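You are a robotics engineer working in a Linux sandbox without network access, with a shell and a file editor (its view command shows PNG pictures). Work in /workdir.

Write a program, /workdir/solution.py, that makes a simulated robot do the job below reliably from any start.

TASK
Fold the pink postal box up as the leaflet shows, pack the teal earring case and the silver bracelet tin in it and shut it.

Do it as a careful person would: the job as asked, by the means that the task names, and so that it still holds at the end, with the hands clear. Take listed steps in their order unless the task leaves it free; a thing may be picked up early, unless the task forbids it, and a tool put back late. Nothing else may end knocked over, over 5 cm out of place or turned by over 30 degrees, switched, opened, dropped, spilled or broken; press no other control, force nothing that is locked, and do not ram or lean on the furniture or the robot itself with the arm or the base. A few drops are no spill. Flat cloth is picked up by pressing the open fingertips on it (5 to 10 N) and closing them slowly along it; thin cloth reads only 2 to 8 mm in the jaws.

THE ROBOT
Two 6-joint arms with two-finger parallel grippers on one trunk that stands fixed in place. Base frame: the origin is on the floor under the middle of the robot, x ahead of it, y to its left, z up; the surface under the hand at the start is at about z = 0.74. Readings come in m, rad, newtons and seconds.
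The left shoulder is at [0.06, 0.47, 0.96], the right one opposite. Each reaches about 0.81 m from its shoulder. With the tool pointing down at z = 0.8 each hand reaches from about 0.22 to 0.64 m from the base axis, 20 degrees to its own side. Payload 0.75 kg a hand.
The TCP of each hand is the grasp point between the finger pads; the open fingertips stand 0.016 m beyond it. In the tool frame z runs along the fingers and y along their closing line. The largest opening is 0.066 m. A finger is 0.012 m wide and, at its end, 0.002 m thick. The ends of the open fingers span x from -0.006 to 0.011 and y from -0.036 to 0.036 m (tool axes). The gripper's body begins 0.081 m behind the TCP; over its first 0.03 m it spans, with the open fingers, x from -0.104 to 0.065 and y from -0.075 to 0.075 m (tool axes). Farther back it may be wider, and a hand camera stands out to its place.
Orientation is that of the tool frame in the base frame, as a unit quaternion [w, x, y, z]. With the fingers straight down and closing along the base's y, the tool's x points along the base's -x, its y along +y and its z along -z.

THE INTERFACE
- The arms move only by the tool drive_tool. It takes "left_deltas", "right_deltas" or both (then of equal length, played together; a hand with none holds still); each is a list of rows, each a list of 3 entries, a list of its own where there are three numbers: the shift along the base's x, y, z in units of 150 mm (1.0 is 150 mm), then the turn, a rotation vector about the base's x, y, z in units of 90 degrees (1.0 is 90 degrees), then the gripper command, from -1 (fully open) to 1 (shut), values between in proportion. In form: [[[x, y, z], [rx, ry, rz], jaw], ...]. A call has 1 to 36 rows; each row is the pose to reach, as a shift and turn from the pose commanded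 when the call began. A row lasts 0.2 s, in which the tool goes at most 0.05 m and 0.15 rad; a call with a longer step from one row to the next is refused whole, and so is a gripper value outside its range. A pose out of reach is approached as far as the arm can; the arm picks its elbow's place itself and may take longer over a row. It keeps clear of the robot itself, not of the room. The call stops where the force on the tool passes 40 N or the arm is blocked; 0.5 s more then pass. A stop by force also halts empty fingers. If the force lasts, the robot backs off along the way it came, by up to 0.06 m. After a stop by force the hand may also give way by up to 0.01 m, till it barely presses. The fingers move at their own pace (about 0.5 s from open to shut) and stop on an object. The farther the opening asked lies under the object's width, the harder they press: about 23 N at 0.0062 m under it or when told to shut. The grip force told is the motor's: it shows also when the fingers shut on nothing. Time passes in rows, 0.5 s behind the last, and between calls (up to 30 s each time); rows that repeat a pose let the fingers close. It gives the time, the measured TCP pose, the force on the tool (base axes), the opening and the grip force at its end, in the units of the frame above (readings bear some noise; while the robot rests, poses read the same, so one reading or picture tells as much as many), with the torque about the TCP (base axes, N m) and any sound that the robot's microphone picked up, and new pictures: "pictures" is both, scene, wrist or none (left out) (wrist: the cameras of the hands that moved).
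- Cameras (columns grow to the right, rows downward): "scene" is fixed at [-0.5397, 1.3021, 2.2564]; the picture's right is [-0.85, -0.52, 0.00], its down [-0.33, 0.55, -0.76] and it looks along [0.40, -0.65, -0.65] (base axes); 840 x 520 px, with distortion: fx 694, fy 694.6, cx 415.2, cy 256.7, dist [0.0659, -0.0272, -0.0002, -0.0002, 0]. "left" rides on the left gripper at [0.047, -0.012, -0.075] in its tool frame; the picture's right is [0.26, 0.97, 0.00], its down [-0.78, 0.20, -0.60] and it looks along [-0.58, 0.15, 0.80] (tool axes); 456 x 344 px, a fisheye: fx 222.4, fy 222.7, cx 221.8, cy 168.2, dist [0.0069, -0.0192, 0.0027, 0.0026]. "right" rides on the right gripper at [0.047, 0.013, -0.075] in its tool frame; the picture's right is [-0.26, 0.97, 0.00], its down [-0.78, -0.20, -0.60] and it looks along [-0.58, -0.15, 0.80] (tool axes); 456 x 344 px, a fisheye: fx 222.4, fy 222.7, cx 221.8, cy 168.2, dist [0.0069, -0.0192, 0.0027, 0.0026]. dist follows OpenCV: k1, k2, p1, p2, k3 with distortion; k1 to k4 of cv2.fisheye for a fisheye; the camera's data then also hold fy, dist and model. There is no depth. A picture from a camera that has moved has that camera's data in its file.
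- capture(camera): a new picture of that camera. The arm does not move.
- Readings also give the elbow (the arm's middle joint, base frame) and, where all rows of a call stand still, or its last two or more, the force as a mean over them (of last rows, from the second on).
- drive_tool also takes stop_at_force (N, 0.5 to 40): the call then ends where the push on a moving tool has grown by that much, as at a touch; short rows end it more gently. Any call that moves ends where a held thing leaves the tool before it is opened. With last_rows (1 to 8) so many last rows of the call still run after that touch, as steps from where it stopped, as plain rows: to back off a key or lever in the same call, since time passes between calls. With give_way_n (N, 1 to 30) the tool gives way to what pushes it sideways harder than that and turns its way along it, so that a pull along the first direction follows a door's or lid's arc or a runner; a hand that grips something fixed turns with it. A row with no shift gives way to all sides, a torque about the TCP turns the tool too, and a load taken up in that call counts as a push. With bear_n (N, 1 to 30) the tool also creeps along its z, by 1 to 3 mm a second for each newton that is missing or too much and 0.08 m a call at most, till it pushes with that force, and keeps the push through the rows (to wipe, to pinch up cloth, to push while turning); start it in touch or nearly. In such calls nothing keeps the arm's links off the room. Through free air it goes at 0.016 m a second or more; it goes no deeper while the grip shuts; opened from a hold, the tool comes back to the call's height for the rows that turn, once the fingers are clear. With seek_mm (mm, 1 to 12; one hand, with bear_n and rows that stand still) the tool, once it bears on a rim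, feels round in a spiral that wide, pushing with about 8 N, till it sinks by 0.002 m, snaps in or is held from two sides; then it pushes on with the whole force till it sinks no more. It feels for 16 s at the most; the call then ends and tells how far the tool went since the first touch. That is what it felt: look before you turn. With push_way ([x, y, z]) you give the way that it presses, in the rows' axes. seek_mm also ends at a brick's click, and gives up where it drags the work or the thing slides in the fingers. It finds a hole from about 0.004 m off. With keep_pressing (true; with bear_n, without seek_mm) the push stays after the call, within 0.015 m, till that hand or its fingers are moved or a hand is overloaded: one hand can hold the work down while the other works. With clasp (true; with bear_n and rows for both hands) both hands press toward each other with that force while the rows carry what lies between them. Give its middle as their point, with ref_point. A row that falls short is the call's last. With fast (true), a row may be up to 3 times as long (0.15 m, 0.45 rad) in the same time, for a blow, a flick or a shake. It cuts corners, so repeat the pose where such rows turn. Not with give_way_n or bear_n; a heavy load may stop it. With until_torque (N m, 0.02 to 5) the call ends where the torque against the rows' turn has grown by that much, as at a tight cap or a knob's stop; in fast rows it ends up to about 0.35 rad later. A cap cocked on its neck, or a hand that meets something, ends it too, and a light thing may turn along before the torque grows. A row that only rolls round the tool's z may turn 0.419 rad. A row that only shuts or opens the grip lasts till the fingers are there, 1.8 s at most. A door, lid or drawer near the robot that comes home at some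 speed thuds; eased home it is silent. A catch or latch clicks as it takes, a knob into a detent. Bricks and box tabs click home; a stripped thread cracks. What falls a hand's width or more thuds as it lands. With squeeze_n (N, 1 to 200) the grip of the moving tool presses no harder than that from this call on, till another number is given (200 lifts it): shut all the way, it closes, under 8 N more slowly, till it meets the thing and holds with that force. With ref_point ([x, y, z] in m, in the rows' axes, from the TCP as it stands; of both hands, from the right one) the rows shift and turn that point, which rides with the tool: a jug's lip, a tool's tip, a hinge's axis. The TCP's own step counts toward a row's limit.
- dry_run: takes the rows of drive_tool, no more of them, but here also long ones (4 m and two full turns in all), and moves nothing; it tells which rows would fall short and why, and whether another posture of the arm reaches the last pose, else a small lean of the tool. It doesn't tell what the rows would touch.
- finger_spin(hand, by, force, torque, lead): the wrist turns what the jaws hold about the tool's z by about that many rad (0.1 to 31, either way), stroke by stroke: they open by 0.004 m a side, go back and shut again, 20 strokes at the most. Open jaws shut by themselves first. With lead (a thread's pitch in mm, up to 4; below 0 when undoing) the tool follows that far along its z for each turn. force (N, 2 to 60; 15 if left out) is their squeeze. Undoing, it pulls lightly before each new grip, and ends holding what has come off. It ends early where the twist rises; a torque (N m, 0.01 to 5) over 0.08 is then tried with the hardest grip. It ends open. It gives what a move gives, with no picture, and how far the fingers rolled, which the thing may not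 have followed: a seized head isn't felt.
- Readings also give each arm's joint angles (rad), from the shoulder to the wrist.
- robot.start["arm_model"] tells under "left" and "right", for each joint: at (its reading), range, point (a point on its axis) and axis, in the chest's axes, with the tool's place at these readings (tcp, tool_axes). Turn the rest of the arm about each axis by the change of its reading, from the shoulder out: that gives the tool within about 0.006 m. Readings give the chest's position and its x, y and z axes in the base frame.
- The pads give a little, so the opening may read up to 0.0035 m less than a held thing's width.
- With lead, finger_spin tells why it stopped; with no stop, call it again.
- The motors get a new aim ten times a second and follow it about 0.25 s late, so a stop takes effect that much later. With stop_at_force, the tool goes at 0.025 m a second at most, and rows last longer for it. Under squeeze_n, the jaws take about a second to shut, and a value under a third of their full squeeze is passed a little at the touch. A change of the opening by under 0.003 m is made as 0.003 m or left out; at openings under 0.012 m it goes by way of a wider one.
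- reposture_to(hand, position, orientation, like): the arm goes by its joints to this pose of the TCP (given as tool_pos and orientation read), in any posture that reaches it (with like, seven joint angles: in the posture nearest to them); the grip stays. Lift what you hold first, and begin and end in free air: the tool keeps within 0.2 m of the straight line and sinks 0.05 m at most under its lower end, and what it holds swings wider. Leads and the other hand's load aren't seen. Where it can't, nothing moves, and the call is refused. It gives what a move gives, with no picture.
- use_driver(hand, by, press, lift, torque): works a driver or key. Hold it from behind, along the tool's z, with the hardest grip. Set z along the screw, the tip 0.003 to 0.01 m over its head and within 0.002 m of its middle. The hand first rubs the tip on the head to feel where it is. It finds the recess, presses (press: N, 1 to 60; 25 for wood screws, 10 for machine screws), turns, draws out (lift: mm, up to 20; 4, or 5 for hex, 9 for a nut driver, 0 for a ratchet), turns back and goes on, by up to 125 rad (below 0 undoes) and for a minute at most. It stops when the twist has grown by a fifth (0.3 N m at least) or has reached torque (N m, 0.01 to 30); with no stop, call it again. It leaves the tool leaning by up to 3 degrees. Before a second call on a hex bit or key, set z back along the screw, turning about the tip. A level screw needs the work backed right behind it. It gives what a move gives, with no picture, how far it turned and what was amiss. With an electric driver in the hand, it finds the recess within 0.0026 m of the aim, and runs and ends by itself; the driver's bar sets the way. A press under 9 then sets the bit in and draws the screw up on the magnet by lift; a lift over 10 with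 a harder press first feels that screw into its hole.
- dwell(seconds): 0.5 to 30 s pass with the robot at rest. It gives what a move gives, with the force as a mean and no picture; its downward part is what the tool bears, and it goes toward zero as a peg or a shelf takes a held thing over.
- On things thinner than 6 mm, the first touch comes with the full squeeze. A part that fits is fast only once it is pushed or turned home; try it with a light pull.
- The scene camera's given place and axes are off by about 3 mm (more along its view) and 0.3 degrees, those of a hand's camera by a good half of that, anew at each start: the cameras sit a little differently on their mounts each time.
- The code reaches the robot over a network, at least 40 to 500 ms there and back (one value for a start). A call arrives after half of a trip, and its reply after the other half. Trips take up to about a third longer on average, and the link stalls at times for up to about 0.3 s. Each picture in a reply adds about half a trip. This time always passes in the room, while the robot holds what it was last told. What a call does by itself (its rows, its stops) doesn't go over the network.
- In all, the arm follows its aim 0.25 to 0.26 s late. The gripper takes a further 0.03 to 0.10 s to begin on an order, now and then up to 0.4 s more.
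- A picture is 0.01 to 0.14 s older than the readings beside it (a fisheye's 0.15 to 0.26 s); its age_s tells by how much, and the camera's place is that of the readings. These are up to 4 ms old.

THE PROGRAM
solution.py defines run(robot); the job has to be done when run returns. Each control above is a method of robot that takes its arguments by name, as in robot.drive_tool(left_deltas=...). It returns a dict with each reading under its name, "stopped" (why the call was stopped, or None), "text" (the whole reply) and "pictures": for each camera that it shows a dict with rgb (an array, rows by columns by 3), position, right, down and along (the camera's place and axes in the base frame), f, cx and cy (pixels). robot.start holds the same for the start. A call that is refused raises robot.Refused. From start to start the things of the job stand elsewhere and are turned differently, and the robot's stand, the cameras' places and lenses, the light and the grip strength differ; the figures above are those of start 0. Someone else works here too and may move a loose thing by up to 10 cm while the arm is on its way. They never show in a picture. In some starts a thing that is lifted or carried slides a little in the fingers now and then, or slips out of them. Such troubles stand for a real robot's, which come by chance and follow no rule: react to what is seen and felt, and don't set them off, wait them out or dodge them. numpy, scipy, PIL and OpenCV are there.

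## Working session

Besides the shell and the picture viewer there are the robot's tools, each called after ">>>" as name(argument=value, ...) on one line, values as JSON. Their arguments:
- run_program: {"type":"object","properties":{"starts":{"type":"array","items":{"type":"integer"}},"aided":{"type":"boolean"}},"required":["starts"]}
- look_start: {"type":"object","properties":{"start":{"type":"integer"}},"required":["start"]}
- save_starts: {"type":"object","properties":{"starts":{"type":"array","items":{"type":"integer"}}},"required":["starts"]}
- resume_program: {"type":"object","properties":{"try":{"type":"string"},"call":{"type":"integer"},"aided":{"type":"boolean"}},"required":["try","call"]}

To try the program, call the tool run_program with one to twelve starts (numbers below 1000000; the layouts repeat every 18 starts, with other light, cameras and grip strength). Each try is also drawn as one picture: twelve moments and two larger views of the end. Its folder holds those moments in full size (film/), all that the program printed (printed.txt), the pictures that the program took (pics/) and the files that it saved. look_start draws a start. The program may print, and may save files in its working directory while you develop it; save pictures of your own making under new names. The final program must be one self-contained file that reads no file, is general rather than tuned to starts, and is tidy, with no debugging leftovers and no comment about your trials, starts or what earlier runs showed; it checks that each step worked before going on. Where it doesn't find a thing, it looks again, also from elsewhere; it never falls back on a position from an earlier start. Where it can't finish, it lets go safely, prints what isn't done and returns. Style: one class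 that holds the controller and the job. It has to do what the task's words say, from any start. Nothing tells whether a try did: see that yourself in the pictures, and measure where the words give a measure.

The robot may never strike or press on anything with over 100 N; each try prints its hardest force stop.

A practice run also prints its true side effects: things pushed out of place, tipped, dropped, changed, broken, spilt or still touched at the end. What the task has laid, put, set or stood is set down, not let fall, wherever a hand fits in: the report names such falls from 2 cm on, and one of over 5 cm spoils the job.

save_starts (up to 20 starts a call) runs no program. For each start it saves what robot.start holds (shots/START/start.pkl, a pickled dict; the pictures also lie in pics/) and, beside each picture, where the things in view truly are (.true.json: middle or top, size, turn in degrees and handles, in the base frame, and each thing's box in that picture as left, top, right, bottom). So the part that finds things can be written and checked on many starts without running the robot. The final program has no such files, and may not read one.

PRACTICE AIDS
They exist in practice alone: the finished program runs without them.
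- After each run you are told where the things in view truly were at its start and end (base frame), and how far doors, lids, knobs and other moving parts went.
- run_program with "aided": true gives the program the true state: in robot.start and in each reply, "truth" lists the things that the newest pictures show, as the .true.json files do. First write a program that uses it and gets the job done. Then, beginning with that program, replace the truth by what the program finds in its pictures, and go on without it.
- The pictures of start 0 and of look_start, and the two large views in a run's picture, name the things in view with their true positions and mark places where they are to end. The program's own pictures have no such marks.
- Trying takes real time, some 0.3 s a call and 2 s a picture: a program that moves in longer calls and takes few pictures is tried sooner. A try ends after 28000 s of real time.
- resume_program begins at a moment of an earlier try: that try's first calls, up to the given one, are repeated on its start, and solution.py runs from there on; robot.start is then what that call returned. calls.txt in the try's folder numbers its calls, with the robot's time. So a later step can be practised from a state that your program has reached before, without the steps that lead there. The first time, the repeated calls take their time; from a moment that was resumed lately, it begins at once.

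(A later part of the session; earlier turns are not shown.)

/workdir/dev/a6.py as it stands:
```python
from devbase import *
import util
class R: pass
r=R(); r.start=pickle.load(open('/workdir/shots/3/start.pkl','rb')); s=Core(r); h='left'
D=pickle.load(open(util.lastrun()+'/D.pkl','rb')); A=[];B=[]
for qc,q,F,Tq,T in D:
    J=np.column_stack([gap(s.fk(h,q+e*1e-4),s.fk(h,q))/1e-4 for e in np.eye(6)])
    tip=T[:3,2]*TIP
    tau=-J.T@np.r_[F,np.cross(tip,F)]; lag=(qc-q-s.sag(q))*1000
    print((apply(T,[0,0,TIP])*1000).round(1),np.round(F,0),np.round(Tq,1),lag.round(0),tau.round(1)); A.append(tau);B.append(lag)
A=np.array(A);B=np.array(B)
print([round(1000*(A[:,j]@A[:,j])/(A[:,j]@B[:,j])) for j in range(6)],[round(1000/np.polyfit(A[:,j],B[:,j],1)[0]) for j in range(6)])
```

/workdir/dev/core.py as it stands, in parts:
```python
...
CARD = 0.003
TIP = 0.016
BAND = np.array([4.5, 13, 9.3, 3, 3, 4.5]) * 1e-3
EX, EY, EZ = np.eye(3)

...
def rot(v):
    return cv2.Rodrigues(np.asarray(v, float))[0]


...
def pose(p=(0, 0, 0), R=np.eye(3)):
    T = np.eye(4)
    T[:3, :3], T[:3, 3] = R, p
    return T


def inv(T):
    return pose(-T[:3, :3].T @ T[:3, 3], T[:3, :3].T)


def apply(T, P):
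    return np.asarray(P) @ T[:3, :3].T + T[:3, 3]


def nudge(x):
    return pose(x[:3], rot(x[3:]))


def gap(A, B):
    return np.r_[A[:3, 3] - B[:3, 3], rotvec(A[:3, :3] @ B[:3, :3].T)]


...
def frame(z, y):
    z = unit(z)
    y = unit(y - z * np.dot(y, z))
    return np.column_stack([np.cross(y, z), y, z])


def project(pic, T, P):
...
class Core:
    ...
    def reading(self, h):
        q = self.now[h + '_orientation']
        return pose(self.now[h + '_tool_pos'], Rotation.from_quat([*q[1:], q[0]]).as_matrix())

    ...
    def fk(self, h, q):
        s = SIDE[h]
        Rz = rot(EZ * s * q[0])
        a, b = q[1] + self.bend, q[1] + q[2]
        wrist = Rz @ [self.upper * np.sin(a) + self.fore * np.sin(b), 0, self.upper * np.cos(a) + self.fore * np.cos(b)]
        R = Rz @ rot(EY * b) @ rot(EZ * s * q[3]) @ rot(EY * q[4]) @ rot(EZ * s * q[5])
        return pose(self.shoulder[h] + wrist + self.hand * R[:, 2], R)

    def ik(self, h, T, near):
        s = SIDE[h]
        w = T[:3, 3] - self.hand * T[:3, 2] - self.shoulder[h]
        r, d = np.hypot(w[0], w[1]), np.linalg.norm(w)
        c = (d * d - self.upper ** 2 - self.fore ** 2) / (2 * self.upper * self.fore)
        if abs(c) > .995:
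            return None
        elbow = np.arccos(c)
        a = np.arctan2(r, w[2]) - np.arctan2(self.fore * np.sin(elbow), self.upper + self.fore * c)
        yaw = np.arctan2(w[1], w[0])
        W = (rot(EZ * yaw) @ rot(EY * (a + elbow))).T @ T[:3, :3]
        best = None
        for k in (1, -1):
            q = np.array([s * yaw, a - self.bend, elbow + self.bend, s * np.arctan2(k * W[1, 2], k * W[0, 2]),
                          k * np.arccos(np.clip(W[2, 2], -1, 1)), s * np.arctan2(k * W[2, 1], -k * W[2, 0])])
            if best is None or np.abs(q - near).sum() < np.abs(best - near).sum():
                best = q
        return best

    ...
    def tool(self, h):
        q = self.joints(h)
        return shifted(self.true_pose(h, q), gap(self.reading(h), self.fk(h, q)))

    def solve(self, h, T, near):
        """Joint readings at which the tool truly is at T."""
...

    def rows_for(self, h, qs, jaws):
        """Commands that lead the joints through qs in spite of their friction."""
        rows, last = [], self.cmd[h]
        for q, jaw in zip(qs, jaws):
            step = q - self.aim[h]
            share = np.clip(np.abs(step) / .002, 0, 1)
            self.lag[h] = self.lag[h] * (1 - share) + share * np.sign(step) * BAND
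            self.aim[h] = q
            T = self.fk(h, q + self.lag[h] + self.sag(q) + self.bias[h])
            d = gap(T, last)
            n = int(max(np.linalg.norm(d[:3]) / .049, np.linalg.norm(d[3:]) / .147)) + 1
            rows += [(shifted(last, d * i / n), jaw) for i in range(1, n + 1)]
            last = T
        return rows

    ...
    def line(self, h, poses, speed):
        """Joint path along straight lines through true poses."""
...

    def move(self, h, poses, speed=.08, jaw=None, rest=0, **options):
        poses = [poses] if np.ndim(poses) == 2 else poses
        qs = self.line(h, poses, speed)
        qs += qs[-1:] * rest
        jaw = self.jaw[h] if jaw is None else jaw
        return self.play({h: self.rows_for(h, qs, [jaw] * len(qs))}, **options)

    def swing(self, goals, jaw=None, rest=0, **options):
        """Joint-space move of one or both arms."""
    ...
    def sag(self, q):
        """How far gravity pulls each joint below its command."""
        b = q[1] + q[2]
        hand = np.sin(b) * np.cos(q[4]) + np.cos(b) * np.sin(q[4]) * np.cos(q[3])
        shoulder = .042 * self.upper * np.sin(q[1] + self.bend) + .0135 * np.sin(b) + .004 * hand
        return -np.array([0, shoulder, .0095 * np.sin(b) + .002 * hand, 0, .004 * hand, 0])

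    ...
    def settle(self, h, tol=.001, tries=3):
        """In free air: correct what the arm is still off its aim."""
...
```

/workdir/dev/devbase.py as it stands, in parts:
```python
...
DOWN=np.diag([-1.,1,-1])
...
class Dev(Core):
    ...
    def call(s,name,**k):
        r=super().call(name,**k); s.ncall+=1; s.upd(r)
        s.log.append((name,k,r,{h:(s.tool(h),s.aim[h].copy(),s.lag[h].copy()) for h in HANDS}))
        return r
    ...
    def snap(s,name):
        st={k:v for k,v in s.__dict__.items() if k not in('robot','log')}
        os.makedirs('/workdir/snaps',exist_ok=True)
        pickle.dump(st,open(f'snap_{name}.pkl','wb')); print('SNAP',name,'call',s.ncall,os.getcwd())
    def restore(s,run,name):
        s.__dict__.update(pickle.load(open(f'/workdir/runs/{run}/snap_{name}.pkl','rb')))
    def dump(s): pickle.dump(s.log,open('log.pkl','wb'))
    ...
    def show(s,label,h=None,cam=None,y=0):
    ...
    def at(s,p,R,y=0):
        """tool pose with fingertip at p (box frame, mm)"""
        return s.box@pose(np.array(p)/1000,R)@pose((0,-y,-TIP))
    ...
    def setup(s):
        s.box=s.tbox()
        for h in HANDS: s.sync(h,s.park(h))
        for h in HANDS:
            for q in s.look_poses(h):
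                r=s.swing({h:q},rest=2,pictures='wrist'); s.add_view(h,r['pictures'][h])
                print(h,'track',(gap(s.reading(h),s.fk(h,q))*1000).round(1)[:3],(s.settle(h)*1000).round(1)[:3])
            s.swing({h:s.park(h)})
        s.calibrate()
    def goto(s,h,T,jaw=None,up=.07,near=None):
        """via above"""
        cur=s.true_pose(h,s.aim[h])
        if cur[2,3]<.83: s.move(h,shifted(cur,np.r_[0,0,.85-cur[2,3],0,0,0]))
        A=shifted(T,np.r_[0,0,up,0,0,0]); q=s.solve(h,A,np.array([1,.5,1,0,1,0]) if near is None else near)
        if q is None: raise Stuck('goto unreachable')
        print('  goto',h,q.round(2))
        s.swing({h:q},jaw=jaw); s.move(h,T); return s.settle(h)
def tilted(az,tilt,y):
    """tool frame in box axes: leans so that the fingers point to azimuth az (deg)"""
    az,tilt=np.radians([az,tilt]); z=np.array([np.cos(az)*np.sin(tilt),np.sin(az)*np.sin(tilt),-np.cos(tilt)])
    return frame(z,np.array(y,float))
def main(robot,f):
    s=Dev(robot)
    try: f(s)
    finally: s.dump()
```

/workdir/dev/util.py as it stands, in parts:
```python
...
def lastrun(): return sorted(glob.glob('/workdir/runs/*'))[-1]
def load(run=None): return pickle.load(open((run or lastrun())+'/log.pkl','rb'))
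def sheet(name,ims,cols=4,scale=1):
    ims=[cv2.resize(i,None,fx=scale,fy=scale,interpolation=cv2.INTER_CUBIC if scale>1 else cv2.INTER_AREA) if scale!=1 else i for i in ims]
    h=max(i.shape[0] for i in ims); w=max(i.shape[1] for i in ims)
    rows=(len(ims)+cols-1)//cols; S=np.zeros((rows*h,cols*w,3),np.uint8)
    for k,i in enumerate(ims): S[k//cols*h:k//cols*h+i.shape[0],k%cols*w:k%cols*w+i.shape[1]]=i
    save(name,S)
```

```bash
cd /workdir/dev; python3 a6.py
```

```text
[500.2 301.3 737.8] [-10.   4.  11.] [-0.   0.1 -0. ] [ -1.  23.   4.   3. -18.  -1.] [ 0.   3.  -1.8  0.  -2.3  0. ]
[500.3 301.3 737.7] [-9.  4. 16.] [ 0.   0.2 -0.1] [ -1.  27.   4.   3. -24.  -1.] [ 0.1  5.3 -0.3  0.  -2.   0. ]
[500.4 301.3 737.6] [-12.   5.  21.] [ 0.   0.3 -0.1] [ -1.  34.   4.   3. -30.  -2.] [ 0.1  7.2 -0.2  0.  -2.5  0. ]
[500.7 301.6 737.4] [-16.   6.  24.] [0.1 0.2 0. ] [ -4.  37.  -4.   1. -32.  -1.] [-0.2  7.7 -1.4 -0.1 -3.5  0. ]
[500.7 301.7 737.4] [-6.  2. 23.] [0.2 0.8 0. ] [ -5.  31.  10.   0. -33.  -3.] [-0.2  9.4  2.8 -0.  -1.1  0. ]
[500.7 301.5 737.5] [-4.  2. 22.] [ 0.2  0.7 -0.1] [  3.  30.  11.  -0. -28.   6.] [ 0.3  9.4  3.2  0.1 -0.8  0. ]
[500.6 301.6 737.4] [-16.   8.  24.] [ 0.   0.3 -0.1] [  6.  37.  -2.  -0. -27.  10.] [ 0.6  7.3 -1.9  0.2 -3.7  0. ]
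[500.7 301.6 737.4] [-11.   4.  24.] [ 0.2  0.6 -0.1] [  1.  34.   4.   0. -30.   4.] [ 0.   8.9  0.9  0.  -2.3  0. ]
[500.6 301.6 737.5] [-9.  3. 18.] [ 0.   0.3 -0. ] [  1.  23.   4.   0. -20.   3.] [-0.2  6.6  0.4 -0.1 -1.9  0. ]
[520.4 271.2 740.2] [-11.   4.  12.] [0.1 0.1 0. ] [ -6.  24.  -7.   3. -12.  -4.] [-0.6  3.5 -1.6 -0.1 -1.5 -0. ]
[520.6 271.2 740. ] [-15.   5.  18.] [ 0.1  0.3 -0. ] [ -6.  31.  -7.   2. -19.  -4.] [-0.5  5.8 -1.5 -0.1 -1.8 -0. ]
[521.  271.  740.1] [-20.   8.  25.] [0.1 0.3 0. ] [ -6.  36.  -6.   2. -25.  -4.] [-0.4  7.8 -2.2 -0.1 -2.6 -0. ]
[521. 271. 740.] [-26.  10.  27.] [ 0.1  0.4 -0. ] [ -7.  41. -16.   5. -26.  -9.] [-0.5  7.9 -4.  -0.1 -3.6 -0. ]
[521.1 271.1 740. ] [-13.   4.  25.] [0.4 0.8 0. ] [-11.  34.   3.   3. -33. -10.] [-0.8  9.9  1.3 -0.1 -1.  -0. ]
[520.9 270.9 740.2] [-10.   4.  23.] [ 0.3  0.7 -0.1] [ -4.  32.   3.   1. -27.  -0.] [-0.1  9.2  1.8 -0.  -0.5 -0. ]
[521.  271.  740.2] [-20.   9.  24.] [ 0.1  0.3 -0. ] [ -0.  41. -16.   1. -18.   1.] [ 0.   7.3 -2.7 -0.  -2.7 -0. ]
[521.  270.9 740.1] [-20.   8.  24.] [ 0.1  0.3 -0. ] [ -6.  38.  -8.   5. -21. -11.] [-0.3  7.8 -2.1 -0.1 -2.5 -0. ]
[520.8 270.9 740.4] [-14.   5.  17.] [ 0.1  0.2 -0. ] [ -6.  27.  -7.   4. -14.  -9.] [-0.6  5.2 -1.7 -0.1 -1.8 -0. ]
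[481.4 299.8 739.1] [-9.  5. 12.] [ 0.1  0.2 -0. ] [  6.  22.  -8.  16.  -7. -10.] [ 0.5  3.2 -1.6  0.4 -1.9  0. ]
[481.5 299.8 739.1] [-13.   7.  18.] [ 0.   0.2 -0. ] [  8.  28. -10.  15. -15. -10.] [ 0.6  4.8 -1.9  0.4 -2.7  0. ]
[481.5 299.5 738.6] [-15.   8.  23.] [0.  0.3 0. ] [ 11.  35.  -9.  14. -22. -10.] [ 0.6  6.6 -2.   0.4 -3.5  0. ]
[481.6 299.5 738.6] [-20.   9.  26.] [ 0.   0.2 -0.1] [ 12.  35. -16.  13. -28.  -2.] [ 0.5  6.7 -3.5  0.7 -4.4  0. ]
[481.8 299.5 738.7] [-11.   7.  23.] [-0.1  0.5 -0.2] [  6.  28.  -1.  12. -30.  -6.] [ 1.3  7.5 -0.2  0.  -2.7  0. ]
[481.8 299.4 738.7] [-6.  8. 21.] [-0.2  0.7 -0.4] [ 16.  25.   6.  12. -33.  -6.] [ 2.3  7.9  1.5 -0.2 -1.6 -0. ]
[481.8 299.4 738.7] [-16.   9.  23.] [-0.2  0.4 -0.2] [ 20.  31.  -9.   8. -31.   4.] [ 1.1  6.4 -2.3  0.6 -3.5  0. ]
[481.8 299.5 738.7] [-17.   8.  23.] [-0.1  0.3  0. ] [ 13.  31.  -7.   7. -28.  -1.] [ 0.4  6.3 -2.5  0.5 -3.7  0. ]
[481.6 299.5 738.8] [-9.  6. 15.] [-0.3  0.4 -0.2] [ 13.  18.  -5.   2. -22.   5.] [ 1.1  4.6 -0.8  0.2 -2.   0. ]
[95, 229, 272, 58, 112, -5] [94, 524, 268, 88, 1448, 1]
```

```bash
cd /workdir/dev; python3 - <<'EOF'
c=open('core.py').read()
c=c.replace("TIP = 0.016\n","TIP = 0.016\nSTIFF = np.array([100, 265, 227, 35, 45, 20.])\n")
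c=c.replace("def rows_for(self, h, qs, jaws):","def rows_for(self, h, qs, jaws, force=None):")
c=c.replace("T = self.fk(h, q + self.lag[h] + self.sag(q) + self.bias[h])","""load = 0 if force is None else self.jacobian(h, q) @ force / STIFF
            T = self.fk(h, q + self.lag[h] + self.sag(q) + self.bias[h] + load)""")
c=c.replace("def move(self, h, poses, speed=.08, jaw=None, rest=0, **options):","def move(self, h, poses, speed=.08, jaw=None, rest=0, force=None, **options):")
c=c.replace("self.rows_for(h, qs, [jaw] * len(qs))}, **options)\n\n    def swing","self.rows_for(h, qs, [jaw] * len(qs), force)}, **options)\n\n    def swing")
c=c.replace("    def ik(self","""    def jacobian(self, h, q):
        \"\"\"Motion of the fingertips per joint, a row each.\"\"\"
        tip = apply(self.fk(h, q), EZ * TIP)
        return np.array([apply(self.fk(h, q + 1e-4 * e), EZ * TIP) - tip for e in np.eye(6)]) / 1e-4

    def ik(self""")
open('core.py','w').write(c)
d=open('devbase.py').read()
d=d.replace("print(h,'track',(gap(s.reading(h),s.fk(h,q))*1000).round(1)[:3],(s.settle(h)*1000).round(1)[:3])","pass")
open('devbase.py','w').write(d)
EOF
cd ..; cat > solution.py <<'EOF'
import sys; sys.path.insert(0,'/workdir/dev')
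from devbase import *
def job(s):
    s.setup(); s.snap('cal')
    Rh=tilted(-100,35,[1,0,0])
    s.goto('right',s.at([0,130,15],Rh),jaw=1); s.show('hold0','right')
    s.move('right',s.at([0,130,4],Rh),.03); s.show('hold','right')
    s.move('right',s.at([0,130,4],Rh),.03,force=-10*EZ,rest=2,pictures='wrist'); s.show('hold','right')
    s.snap('hold')
    R=rot(EY*.3)@tilted(90,25,[-1,0,0]); y=-.033
    s.goto('left',s.at([156,-20,14],R,y),jaw=-1); s.show('pre','left','left',y)
    s.move('left',s.at([156,-20,3],R,y),.03,force=-3*EZ); s.show('down','left',None,y)
    s.snap('down')
    for x in (148,144,140,136):
        s.move('left',s.at([x,-20,3],R,y),.02,force=-3*EZ,pictures='wrist'); s.show(f'x{x}','left',None,y)
    for z in (5,10,15,20):
        s.move('left',s.at([136-z/3,-20,z],R,y),.02,pictures='wrist'); s.show(f'z{z}','left',None,y)
def run(robot): main(robot,job)
EOF
```

```text
(no output)
```

>>> run_program(starts=[5], aided=true)

```text
start 5: the program ran to its end; ended at 98 s after 38 calls; force stops 0; side effects: post box lid is still touched; picture: runs/010_start5/film.png
truly, at the start (base frame, m): pink postal box middle [0.413, 0.028, 0.741], turned 175.0 degrees; teal earring case middle [0.457, -0.371, 0.757], turned 115.0 degrees; pink postal box inside top [0.413, 0.026, 0.743], turned 175.0 degrees; silver bracelet tin middle [0.371, -0.4, 0.757], turned 109.0 degrees; pink postal box lid flap middle [0.39, -0.228, 0.741], turned to -0.0 degrees (shut 90.0, open 0.0); grey order pad middle [0.414, -0.385, 0.744], turned 109.0 degrees; pink postal box right side middle [0.298, 0.038, 0.741], turned to -0.0 degrees (shut 90.0, open 0.0); pink postal box right lid wing middle [0.294, -0.141, 0.741], turned to 0.0 degrees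 (shut 90.0, open 0.0); pink postal box lid middle [0.397, -0.148, 0.741], turned to -0.0 degrees (shut 90.0, open 0.0); pink postal box right front ear middle [0.306, 0.126, 0.741], turned to -0.0 degrees (shut 90.0, open 0.0); pink postal box right back ear middle [0.29, -0.049, 0.741], turned to 0.0 degrees (shut 90.0, open 0.0); pink postal box front wall middle [0.421, 0.118, 0.741], turned to -0.0 degrees (shut 90.0, open 0.0); pink postal box back wall middle [0.405, -0.062, 0.741], turned to -0.0 degrees (shut 90.0, open 0.0); pink postal box left lid wing middle [0.499, -0.16, 0.741], turned to 0.0 degrees (shut 90.0, open 0.0); pink postal box wall top middle [0.424, 0.151, 0.741], turned to -0.0 degrees (shut 90.0, open 0.0); pink postal box inner wall middle [0.427, 0.182, 0.741], turned to -0.0 degrees (shut 90.0, open 0.0)
truly, at the end (base frame, m): pink postal box middle [0.414, 0.03, 0.742], turned 175.0 degrees; teal earring case middle [0.457, -0.371, 0.757], turned 115.0 degrees; pink postal box inside top [0.414, 0.028, 0.743], turned 175.0 degrees; silver bracelet tin middle [0.371, -0.4, 0.757], turned 109.0 degrees; pink postal box lid middle [0.398, -0.146, 0.741], turned to 0.1 degrees (shut 90.0, open 0.0); pink postal box back wall middle [0.406, -0.06, 0.741], turned to -0.1 degrees (shut 90.0, open 0.0); pink postal box right side middle [0.299, 0.04, 0.742], turned to 0.0 degrees (shut 90.0, open 0.0); pink postal box right front ear middle [0.307, 0.128, 0.742], turned to 0.0 degrees (shut 90.0, open 0.0); pink postal box left lid wing middle [0.501, -0.158, 0.742], turned to 0.2 degrees (shut 90.0, open 0.0); pink postal box right lid wing middle [0.296, -0.139, 0.742], turned to 0.2 degrees (shut 90.0, open 0.0); pink postal box right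 back ear middle [0.291, -0.047, 0.742], turned to 0.0 degrees (shut 90.0, open 0.0); pink postal box lid flap middle [0.391, -0.226, 0.741], turned to 0.0 degrees (shut 90.0, open 0.0); pink postal box left back ear middle [0.521, -0.068, 0.742], turned to 0.0 degrees (shut 90.0, open 0.0); pink postal box front wall middle [0.422, 0.12, 0.742], turned to 0.0 degrees (shut 90.0, open 0.0); pink postal box wall top middle [0.425, 0.153, 0.742], turned to -0.0 degrees (shut 90.0, open 0.0); pink postal box inner wall middle [0.428, 0.184, 0.742], turned to -0.0 degrees (shut 90.0, open 0.0)
truly, parts that move: pink postal box lid flap turns from 90 (shut) to 0 (open) degrees: -0 at the start, -0 to -0 on the way, 0 at the end; pink postal box right side turns from 90 (shut) to 0 (open) degrees: -0 at the start, -0 to -0 on the way, 0 at the end; pink postal box right lid wing turns from 90 (shut) to 0 (open) degrees: 0 at the start, 0 to 0.2 on the way, 0.2 at the end; pink postal box lid turns from 90 (shut) to 0 (open) degrees: -0 at the start, -0 to 0.1 on the way, 0.1 at the end; pink postal box right front ear turns from 90 (shut) to 0 (open) degrees: -0 at the start, -0 to -0 on the way, 0 at the end; pink postal box right back ear turns from 90 (shut) to 0 (open) degrees: 0 at the start, 0 to 0 on the way, 0 at the end; pink postal box front wall turns from 90 (shut) to 0 (open) degrees: -0 at the start, -0 to -0 on the way, 0 at the end; pink postal box back wall turns from 90 (shut) to 0 (open) degrees: -0 at the start, -0.1 to -0 on the way, -0.1 at the end
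left offs [-0.38  0.23 -0.58 -0.72  3.25 -0.81] rms 0.78
right offs [-0.58 -0.7   0.34  1.01  2.4  -0.89] rms 0.62
SNAP cal call 16 /workdir/runs/010_start5
  goto right [ 0.7   0.43  1.9   0.86  0.4  -1.49]
hold0      #21 box -0,0,1 y0 t0  | r tip [ -2.6 129.2  16.6] F [ 1.  1. -2.] w 0.0
hold       #22 box -1,-2,1 y0 t0  | r tip [ -4.6 127.6   9.5] F [ 7.  7. 10.] w 0.0
hold       #23 box -1,-2,2 y0 t0  | r tip [ -4.8 127.1   9.1] F [ 4.  4. 19.] w 0.0
SNAP hold call 23 /workdir/runs/010_start5
  goto left [ 1.06  0.29  2.06  0.06  0.22 -0.69]
pre        #29 box -1,-2,2 y0 t0  | l tip [165.8 -16.9  13.4] F [-3.  5. -5.] w 66.0
STOP None ["left hand out of reach, approached as far as the arm can: row 1 (row 1: the arm can't take that pose from this posture; short by 0.015 m and 0.052 rad)"]
down       #30 box -1,-2,2 y0 t0  | l tip [164.9 -17.8  13. ] F [-2.  3. -2.] w 66.0
SNAP down call 30 /workdir/runs/010_start5
STOP None ["left hand out of reach, approached as far as the arm can: row 1 (row 1: the arm can't take that pose from this posture; short by 0.006 m and 0.017 rad)"]
x148       #31 box -1,-2,2 y0 t0  | l tip [162.1 -21.9  12.2] F [0. 0. 0.] w 66.0
STOP None ["left hand out of reach, approached as far as the arm can: row 2 (row 2: the arm can't take that pose from this posture; short by 0.007 m and 0.035 rad)"]
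x144       #32 box -1,-2,2 y0 t0  | l tip [157.1 -25.8   9.7] F [ 3. -4.  3.] w 66.0
STOP None ["left hand out of reach, approached as far as the arm can: row 2 (row 2: the arm can't take that pose from this posture; short by 0.007 m and 0.035 rad)"]
x140       #33 box -1,-2,2 y0 t0  | l tip [151.7 -22.5   9.1] F [ 4. -4.  4.] w 66.0
STOP None ["left hand out of reach, approached as far as the arm can: row 2 (row 2: the arm can't take that pose from this posture; short by 0.004 m and 0.035 rad)"]
x136       #34 box -1,-2,2 y0 t0  | l tip [145.1 -21.4   7.5] F [ 4. -3.  3.] w 66.0
STOP None ["left hand out of reach, approached as far as the arm can: row 3 (row 3: the arm can't take that pose from this posture; short by 0.008 m and 0.035 rad)"]
z5         #35 box -1,-2,2 y0 t0  | l tip [133.6 -17.9   8.9] F [ 5. -5.  3.] w 66.0
z10        #36 box -1,-2,2 y0 t0  | l tip [125.2 -18.6  13.4] F [ 2.  1. -3.] w 66.0
z15        #37 box -1,-2,2 y0 t0  | l tip [123.8 -18.5  19.8] F [ 1.  1. -4.] w 66.0
z20        #38 box -1,-2,2 y0 t0  | l tip [122.7 -17.   25.2] F [ 2. -1. -5.] w 66.0
```

```bash
cd /workdir; cat > solution.py <<'EOF'
import sys; sys.path.insert(0,'/workdir/dev')
from devbase import *
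def job(s):
    s.restore('010_start5','cal'); D=[]
    # right hand looks along +y
    Rr=frame([0,.8,-.6],[-1,0,0])
    T=pose((.40,-.10,.92),Rr); q=s.solve('right',T,np.array([1,.5,1,0,1,0])); print(q)
    s.swing({'right':q})
    for yaw,jaw in ((0,-1),(0,1),(-1.57,1),(-1.57,-1),(1.57,-1),(.8,0)):
        T=pose((.38,.06,.90),rot(EZ*yaw)@DOWN); q=s.solve('left',T,np.array([1,.5,1,0,1,yaw+1])); print(q)
        s.swing({'left':q},jaw=jaw,rest=4)
        D.append((s.call('capture',camera='right')['pictures']['right'],s.call('capture',camera='left')['pictures']['left'],s.tool('left'),s.tool('right')@s.mount['right']@nudge(s.calib['right'][14:]),s.mount['left']@nudge(s.calib['left'][14:]),s.now['left_grip_width']))
    pickle.dump(D,open('D.pkl','wb'))
def run(robot): main(robot,job)
EOF
```

```text
(no output)
```

>>> resume_program(try="010_start5", call=16)

```text
start 5: the program ran to its end; ended at 100 s after 20 calls; force stops 0; side effects: none; picture: runs/011_start5/film.png
truly, at the start (base frame, m): pink postal box middle [0.413, 0.028, 0.741], turned 175.0 degrees; teal earring case middle [0.457, -0.371, 0.757], turned 115.0 degrees; pink postal box inside top [0.413, 0.026, 0.743], turned 175.0 degrees; silver bracelet tin middle [0.371, -0.4, 0.757], turned 109.0 degrees; pink postal box lid flap middle [0.39, -0.228, 0.741], turned to -0.0 degrees (shut 90.0, open 0.0); grey order pad middle [0.414, -0.385, 0.744], turned 109.0 degrees; pink postal box right side middle [0.298, 0.038, 0.741], turned to -0.0 degrees (shut 90.0, open 0.0); pink postal box right lid wing middle [0.294, -0.141, 0.741], turned to 0.0 degrees (shut 90.0, open 0.0); pink postal box lid middle [0.397, -0.148, 0.741], turned to -0.0 degrees (shut 90.0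, open 0.0); pink postal box right front ear middle [0.306, 0.126, 0.741], turned to -0.0 degrees (shut 90.0, open 0.0); pink postal box right back ear middle [0.29, -0.049, 0.741], turned to 0.0 degrees (shut 90.0, open 0.0); pink postal box front wall middle [0.421, 0.118, 0.741], turned to -0.0 degrees (shut 90.0, open 0.0); pink postal box back wall middle [0.405, -0.062, 0.741], turned to -0.0 degrees (shut 90.0, open 0.0); pink postal box left lid wing middle [0.499, -0.16, 0.741], turned to 0.0 degrees (shut 90.0, open 0.0); pink postal box wall top middle [0.424, 0.151, 0.741], turned to -0.0 degrees (shut 90.0, open 0.0); pink postal box inner wall middle [0.427, 0.182, 0.741], turned to -0.0 degrees (shut 90.0, open 0.0)
truly, at the end (base frame, m): pink postal box middle [0.413, 0.028, 0.741], turned 175.0 degrees; teal earring case middle [0.457, -0.371, 0.757], turned 115.0 degrees; pink postal box inside top [0.413, 0.026, 0.743], turned 175.0 degrees; silver bracelet tin middle [0.371, -0.4, 0.757], turned 109.0 degrees; pink postal box front wall middle [0.421, 0.118, 0.741], turned to -0.0 degrees (shut 90.0, open 0.0); pink postal box right side middle [0.298, 0.038, 0.741], turned to -0.0 degrees (shut 90.0, open 0.0); pink postal box back wall middle [0.405, -0.062, 0.741], turned to -0.0 degrees (shut 90.0, open 0.0); pink postal box lid middle [0.397, -0.148, 0.741], turned to -0.0 degrees (shut 90.0, open 0.0); pink postal box right front ear middle [0.306, 0.126, 0.741], turned to -0.0 degrees (shut 90.0, open 0.0); pink postal box wall top middle [0.424, 0.151, 0.741], turned to -0.0 degrees (shut 90.0, open 0.0); pink postal box inner wall middle [0.427, 0.182, 0.741], turned to -0.0 degrees (shut 90.0, open 0.0); pink postal box left lid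 wing middle [0.499, -0.16, 0.741], turned to 0.0 degrees (shut 90.0, open 0.0); pink postal box right back ear middle [0.29, -0.049, 0.741], turned to 0.0 degrees (shut 90.0, open 0.0); pink postal box left back ear middle [0.52, -0.07, 0.741], turned to 0.0 degrees (shut 90.0, open 0.0); pink postal box right lid wing middle [0.294, -0.141, 0.741], turned to 0.0 degrees (shut 90.0, open 0.0); pink postal box left side middle [0.528, 0.018, 0.741], turned to -0.0 degrees (shut 90.0, open 0.0)
truly, parts that move: pink postal box lid flap turns from 90 (shut) to 0 (open) degrees: -0 at the start, -0 to -0 on the way, -0 at the end; pink postal box right side turns from 90 (shut) to 0 (open) degrees: -0 at the start, -0 to -0 on the way, -0 at the end; pink postal box right lid wing turns from 90 (shut) to 0 (open) degrees: 0 at the start, 0 to 0 on the way, 0 at the end; pink postal box lid turns from 90 (shut) to 0 (open) degrees: -0 at the start, -0 to -0 on the way, -0 at the end; pink postal box right front ear turns from 90 (shut) to 0 (open) degrees: -0 at the start, -0 to -0 on the way, -0 at the end; pink postal box right back ear turns from 90 (shut) to 0 (open) degrees: 0 at the start, 0 to 0 on the way, 0 at the end; pink postal box front wall turns from 90 (shut) to 0 (open) degrees: -0 at the start, -0 to -0 on the way, -0 at the end; pink postal box back wall turns from 90 (shut) to 0 (open) degrees: -0 at the start, -0 to -0 on the way, -0 at the end
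[ 0.5735  0.3545  1.8699  1.232   0.7454 -1.8811]
[0.92   0.6184 1.1927 0.0042 1.2799 0.9291]
[0.92   0.6184 1.1927 0.0042 1.2799 0.9291]
[ 0.92    0.6184  1.1927  0.0042  1.2799 -0.6409]
[ 0.92    0.6184  1.1927  0.0042  1.2799 -0.6409]
[0.92   0.6184 1.1927 0.0042 1.2799 2.4991]
[0.92   0.6184 1.1927 0.0042 1.2799 1.7291]
```

```bash
cd /workdir/dev; cat > a7.py <<'EOF'
from devbase import *
import util
D=pickle.load(open(util.lastrun()+'/D.pkl','rb')); ims=[]
for pr,pl,Tl,Tc,M,w in D[:5]:
    c=apply(inv(Tl),Tc[:3,3]); ax=0 if abs(c[1])>abs(c[0]) else 1
    U,V=np.meshgrid(np.arange(-.12,.12,.0005),np.arange(-.2,.04,.0005)); P=np.zeros(U.shape+(3,)); P[...,ax]=U; P[...,2]=V
    uv=project(pr,Tc,apply(Tl,P)).astype(np.float32); im=cv2.remap(pr['rgb'],uv[...,0],uv[...,1],cv2.INTER_CUBIC)
    im=(255*(im/255.)**.55).astype(np.uint8)
    for g in range(0,480,40): cv2.line(im,(g,0),(g,480),(0,160,0) if g!=240 else (255,0,0),1); cv2.line(im,(0,g),(480,g),(0,160,0) if g!=400 else (255,0,0),1)
    cv2.putText(im,'xy'[ax]+str((c*1000).round()),(5,470),0,.5,(0,0,255),1); ims.append(im)
ims.append(D[1][1]['rgb'])
util.sheet('a',ims,3)
EOF
python3 a7.py
```

```text
(no output)
```

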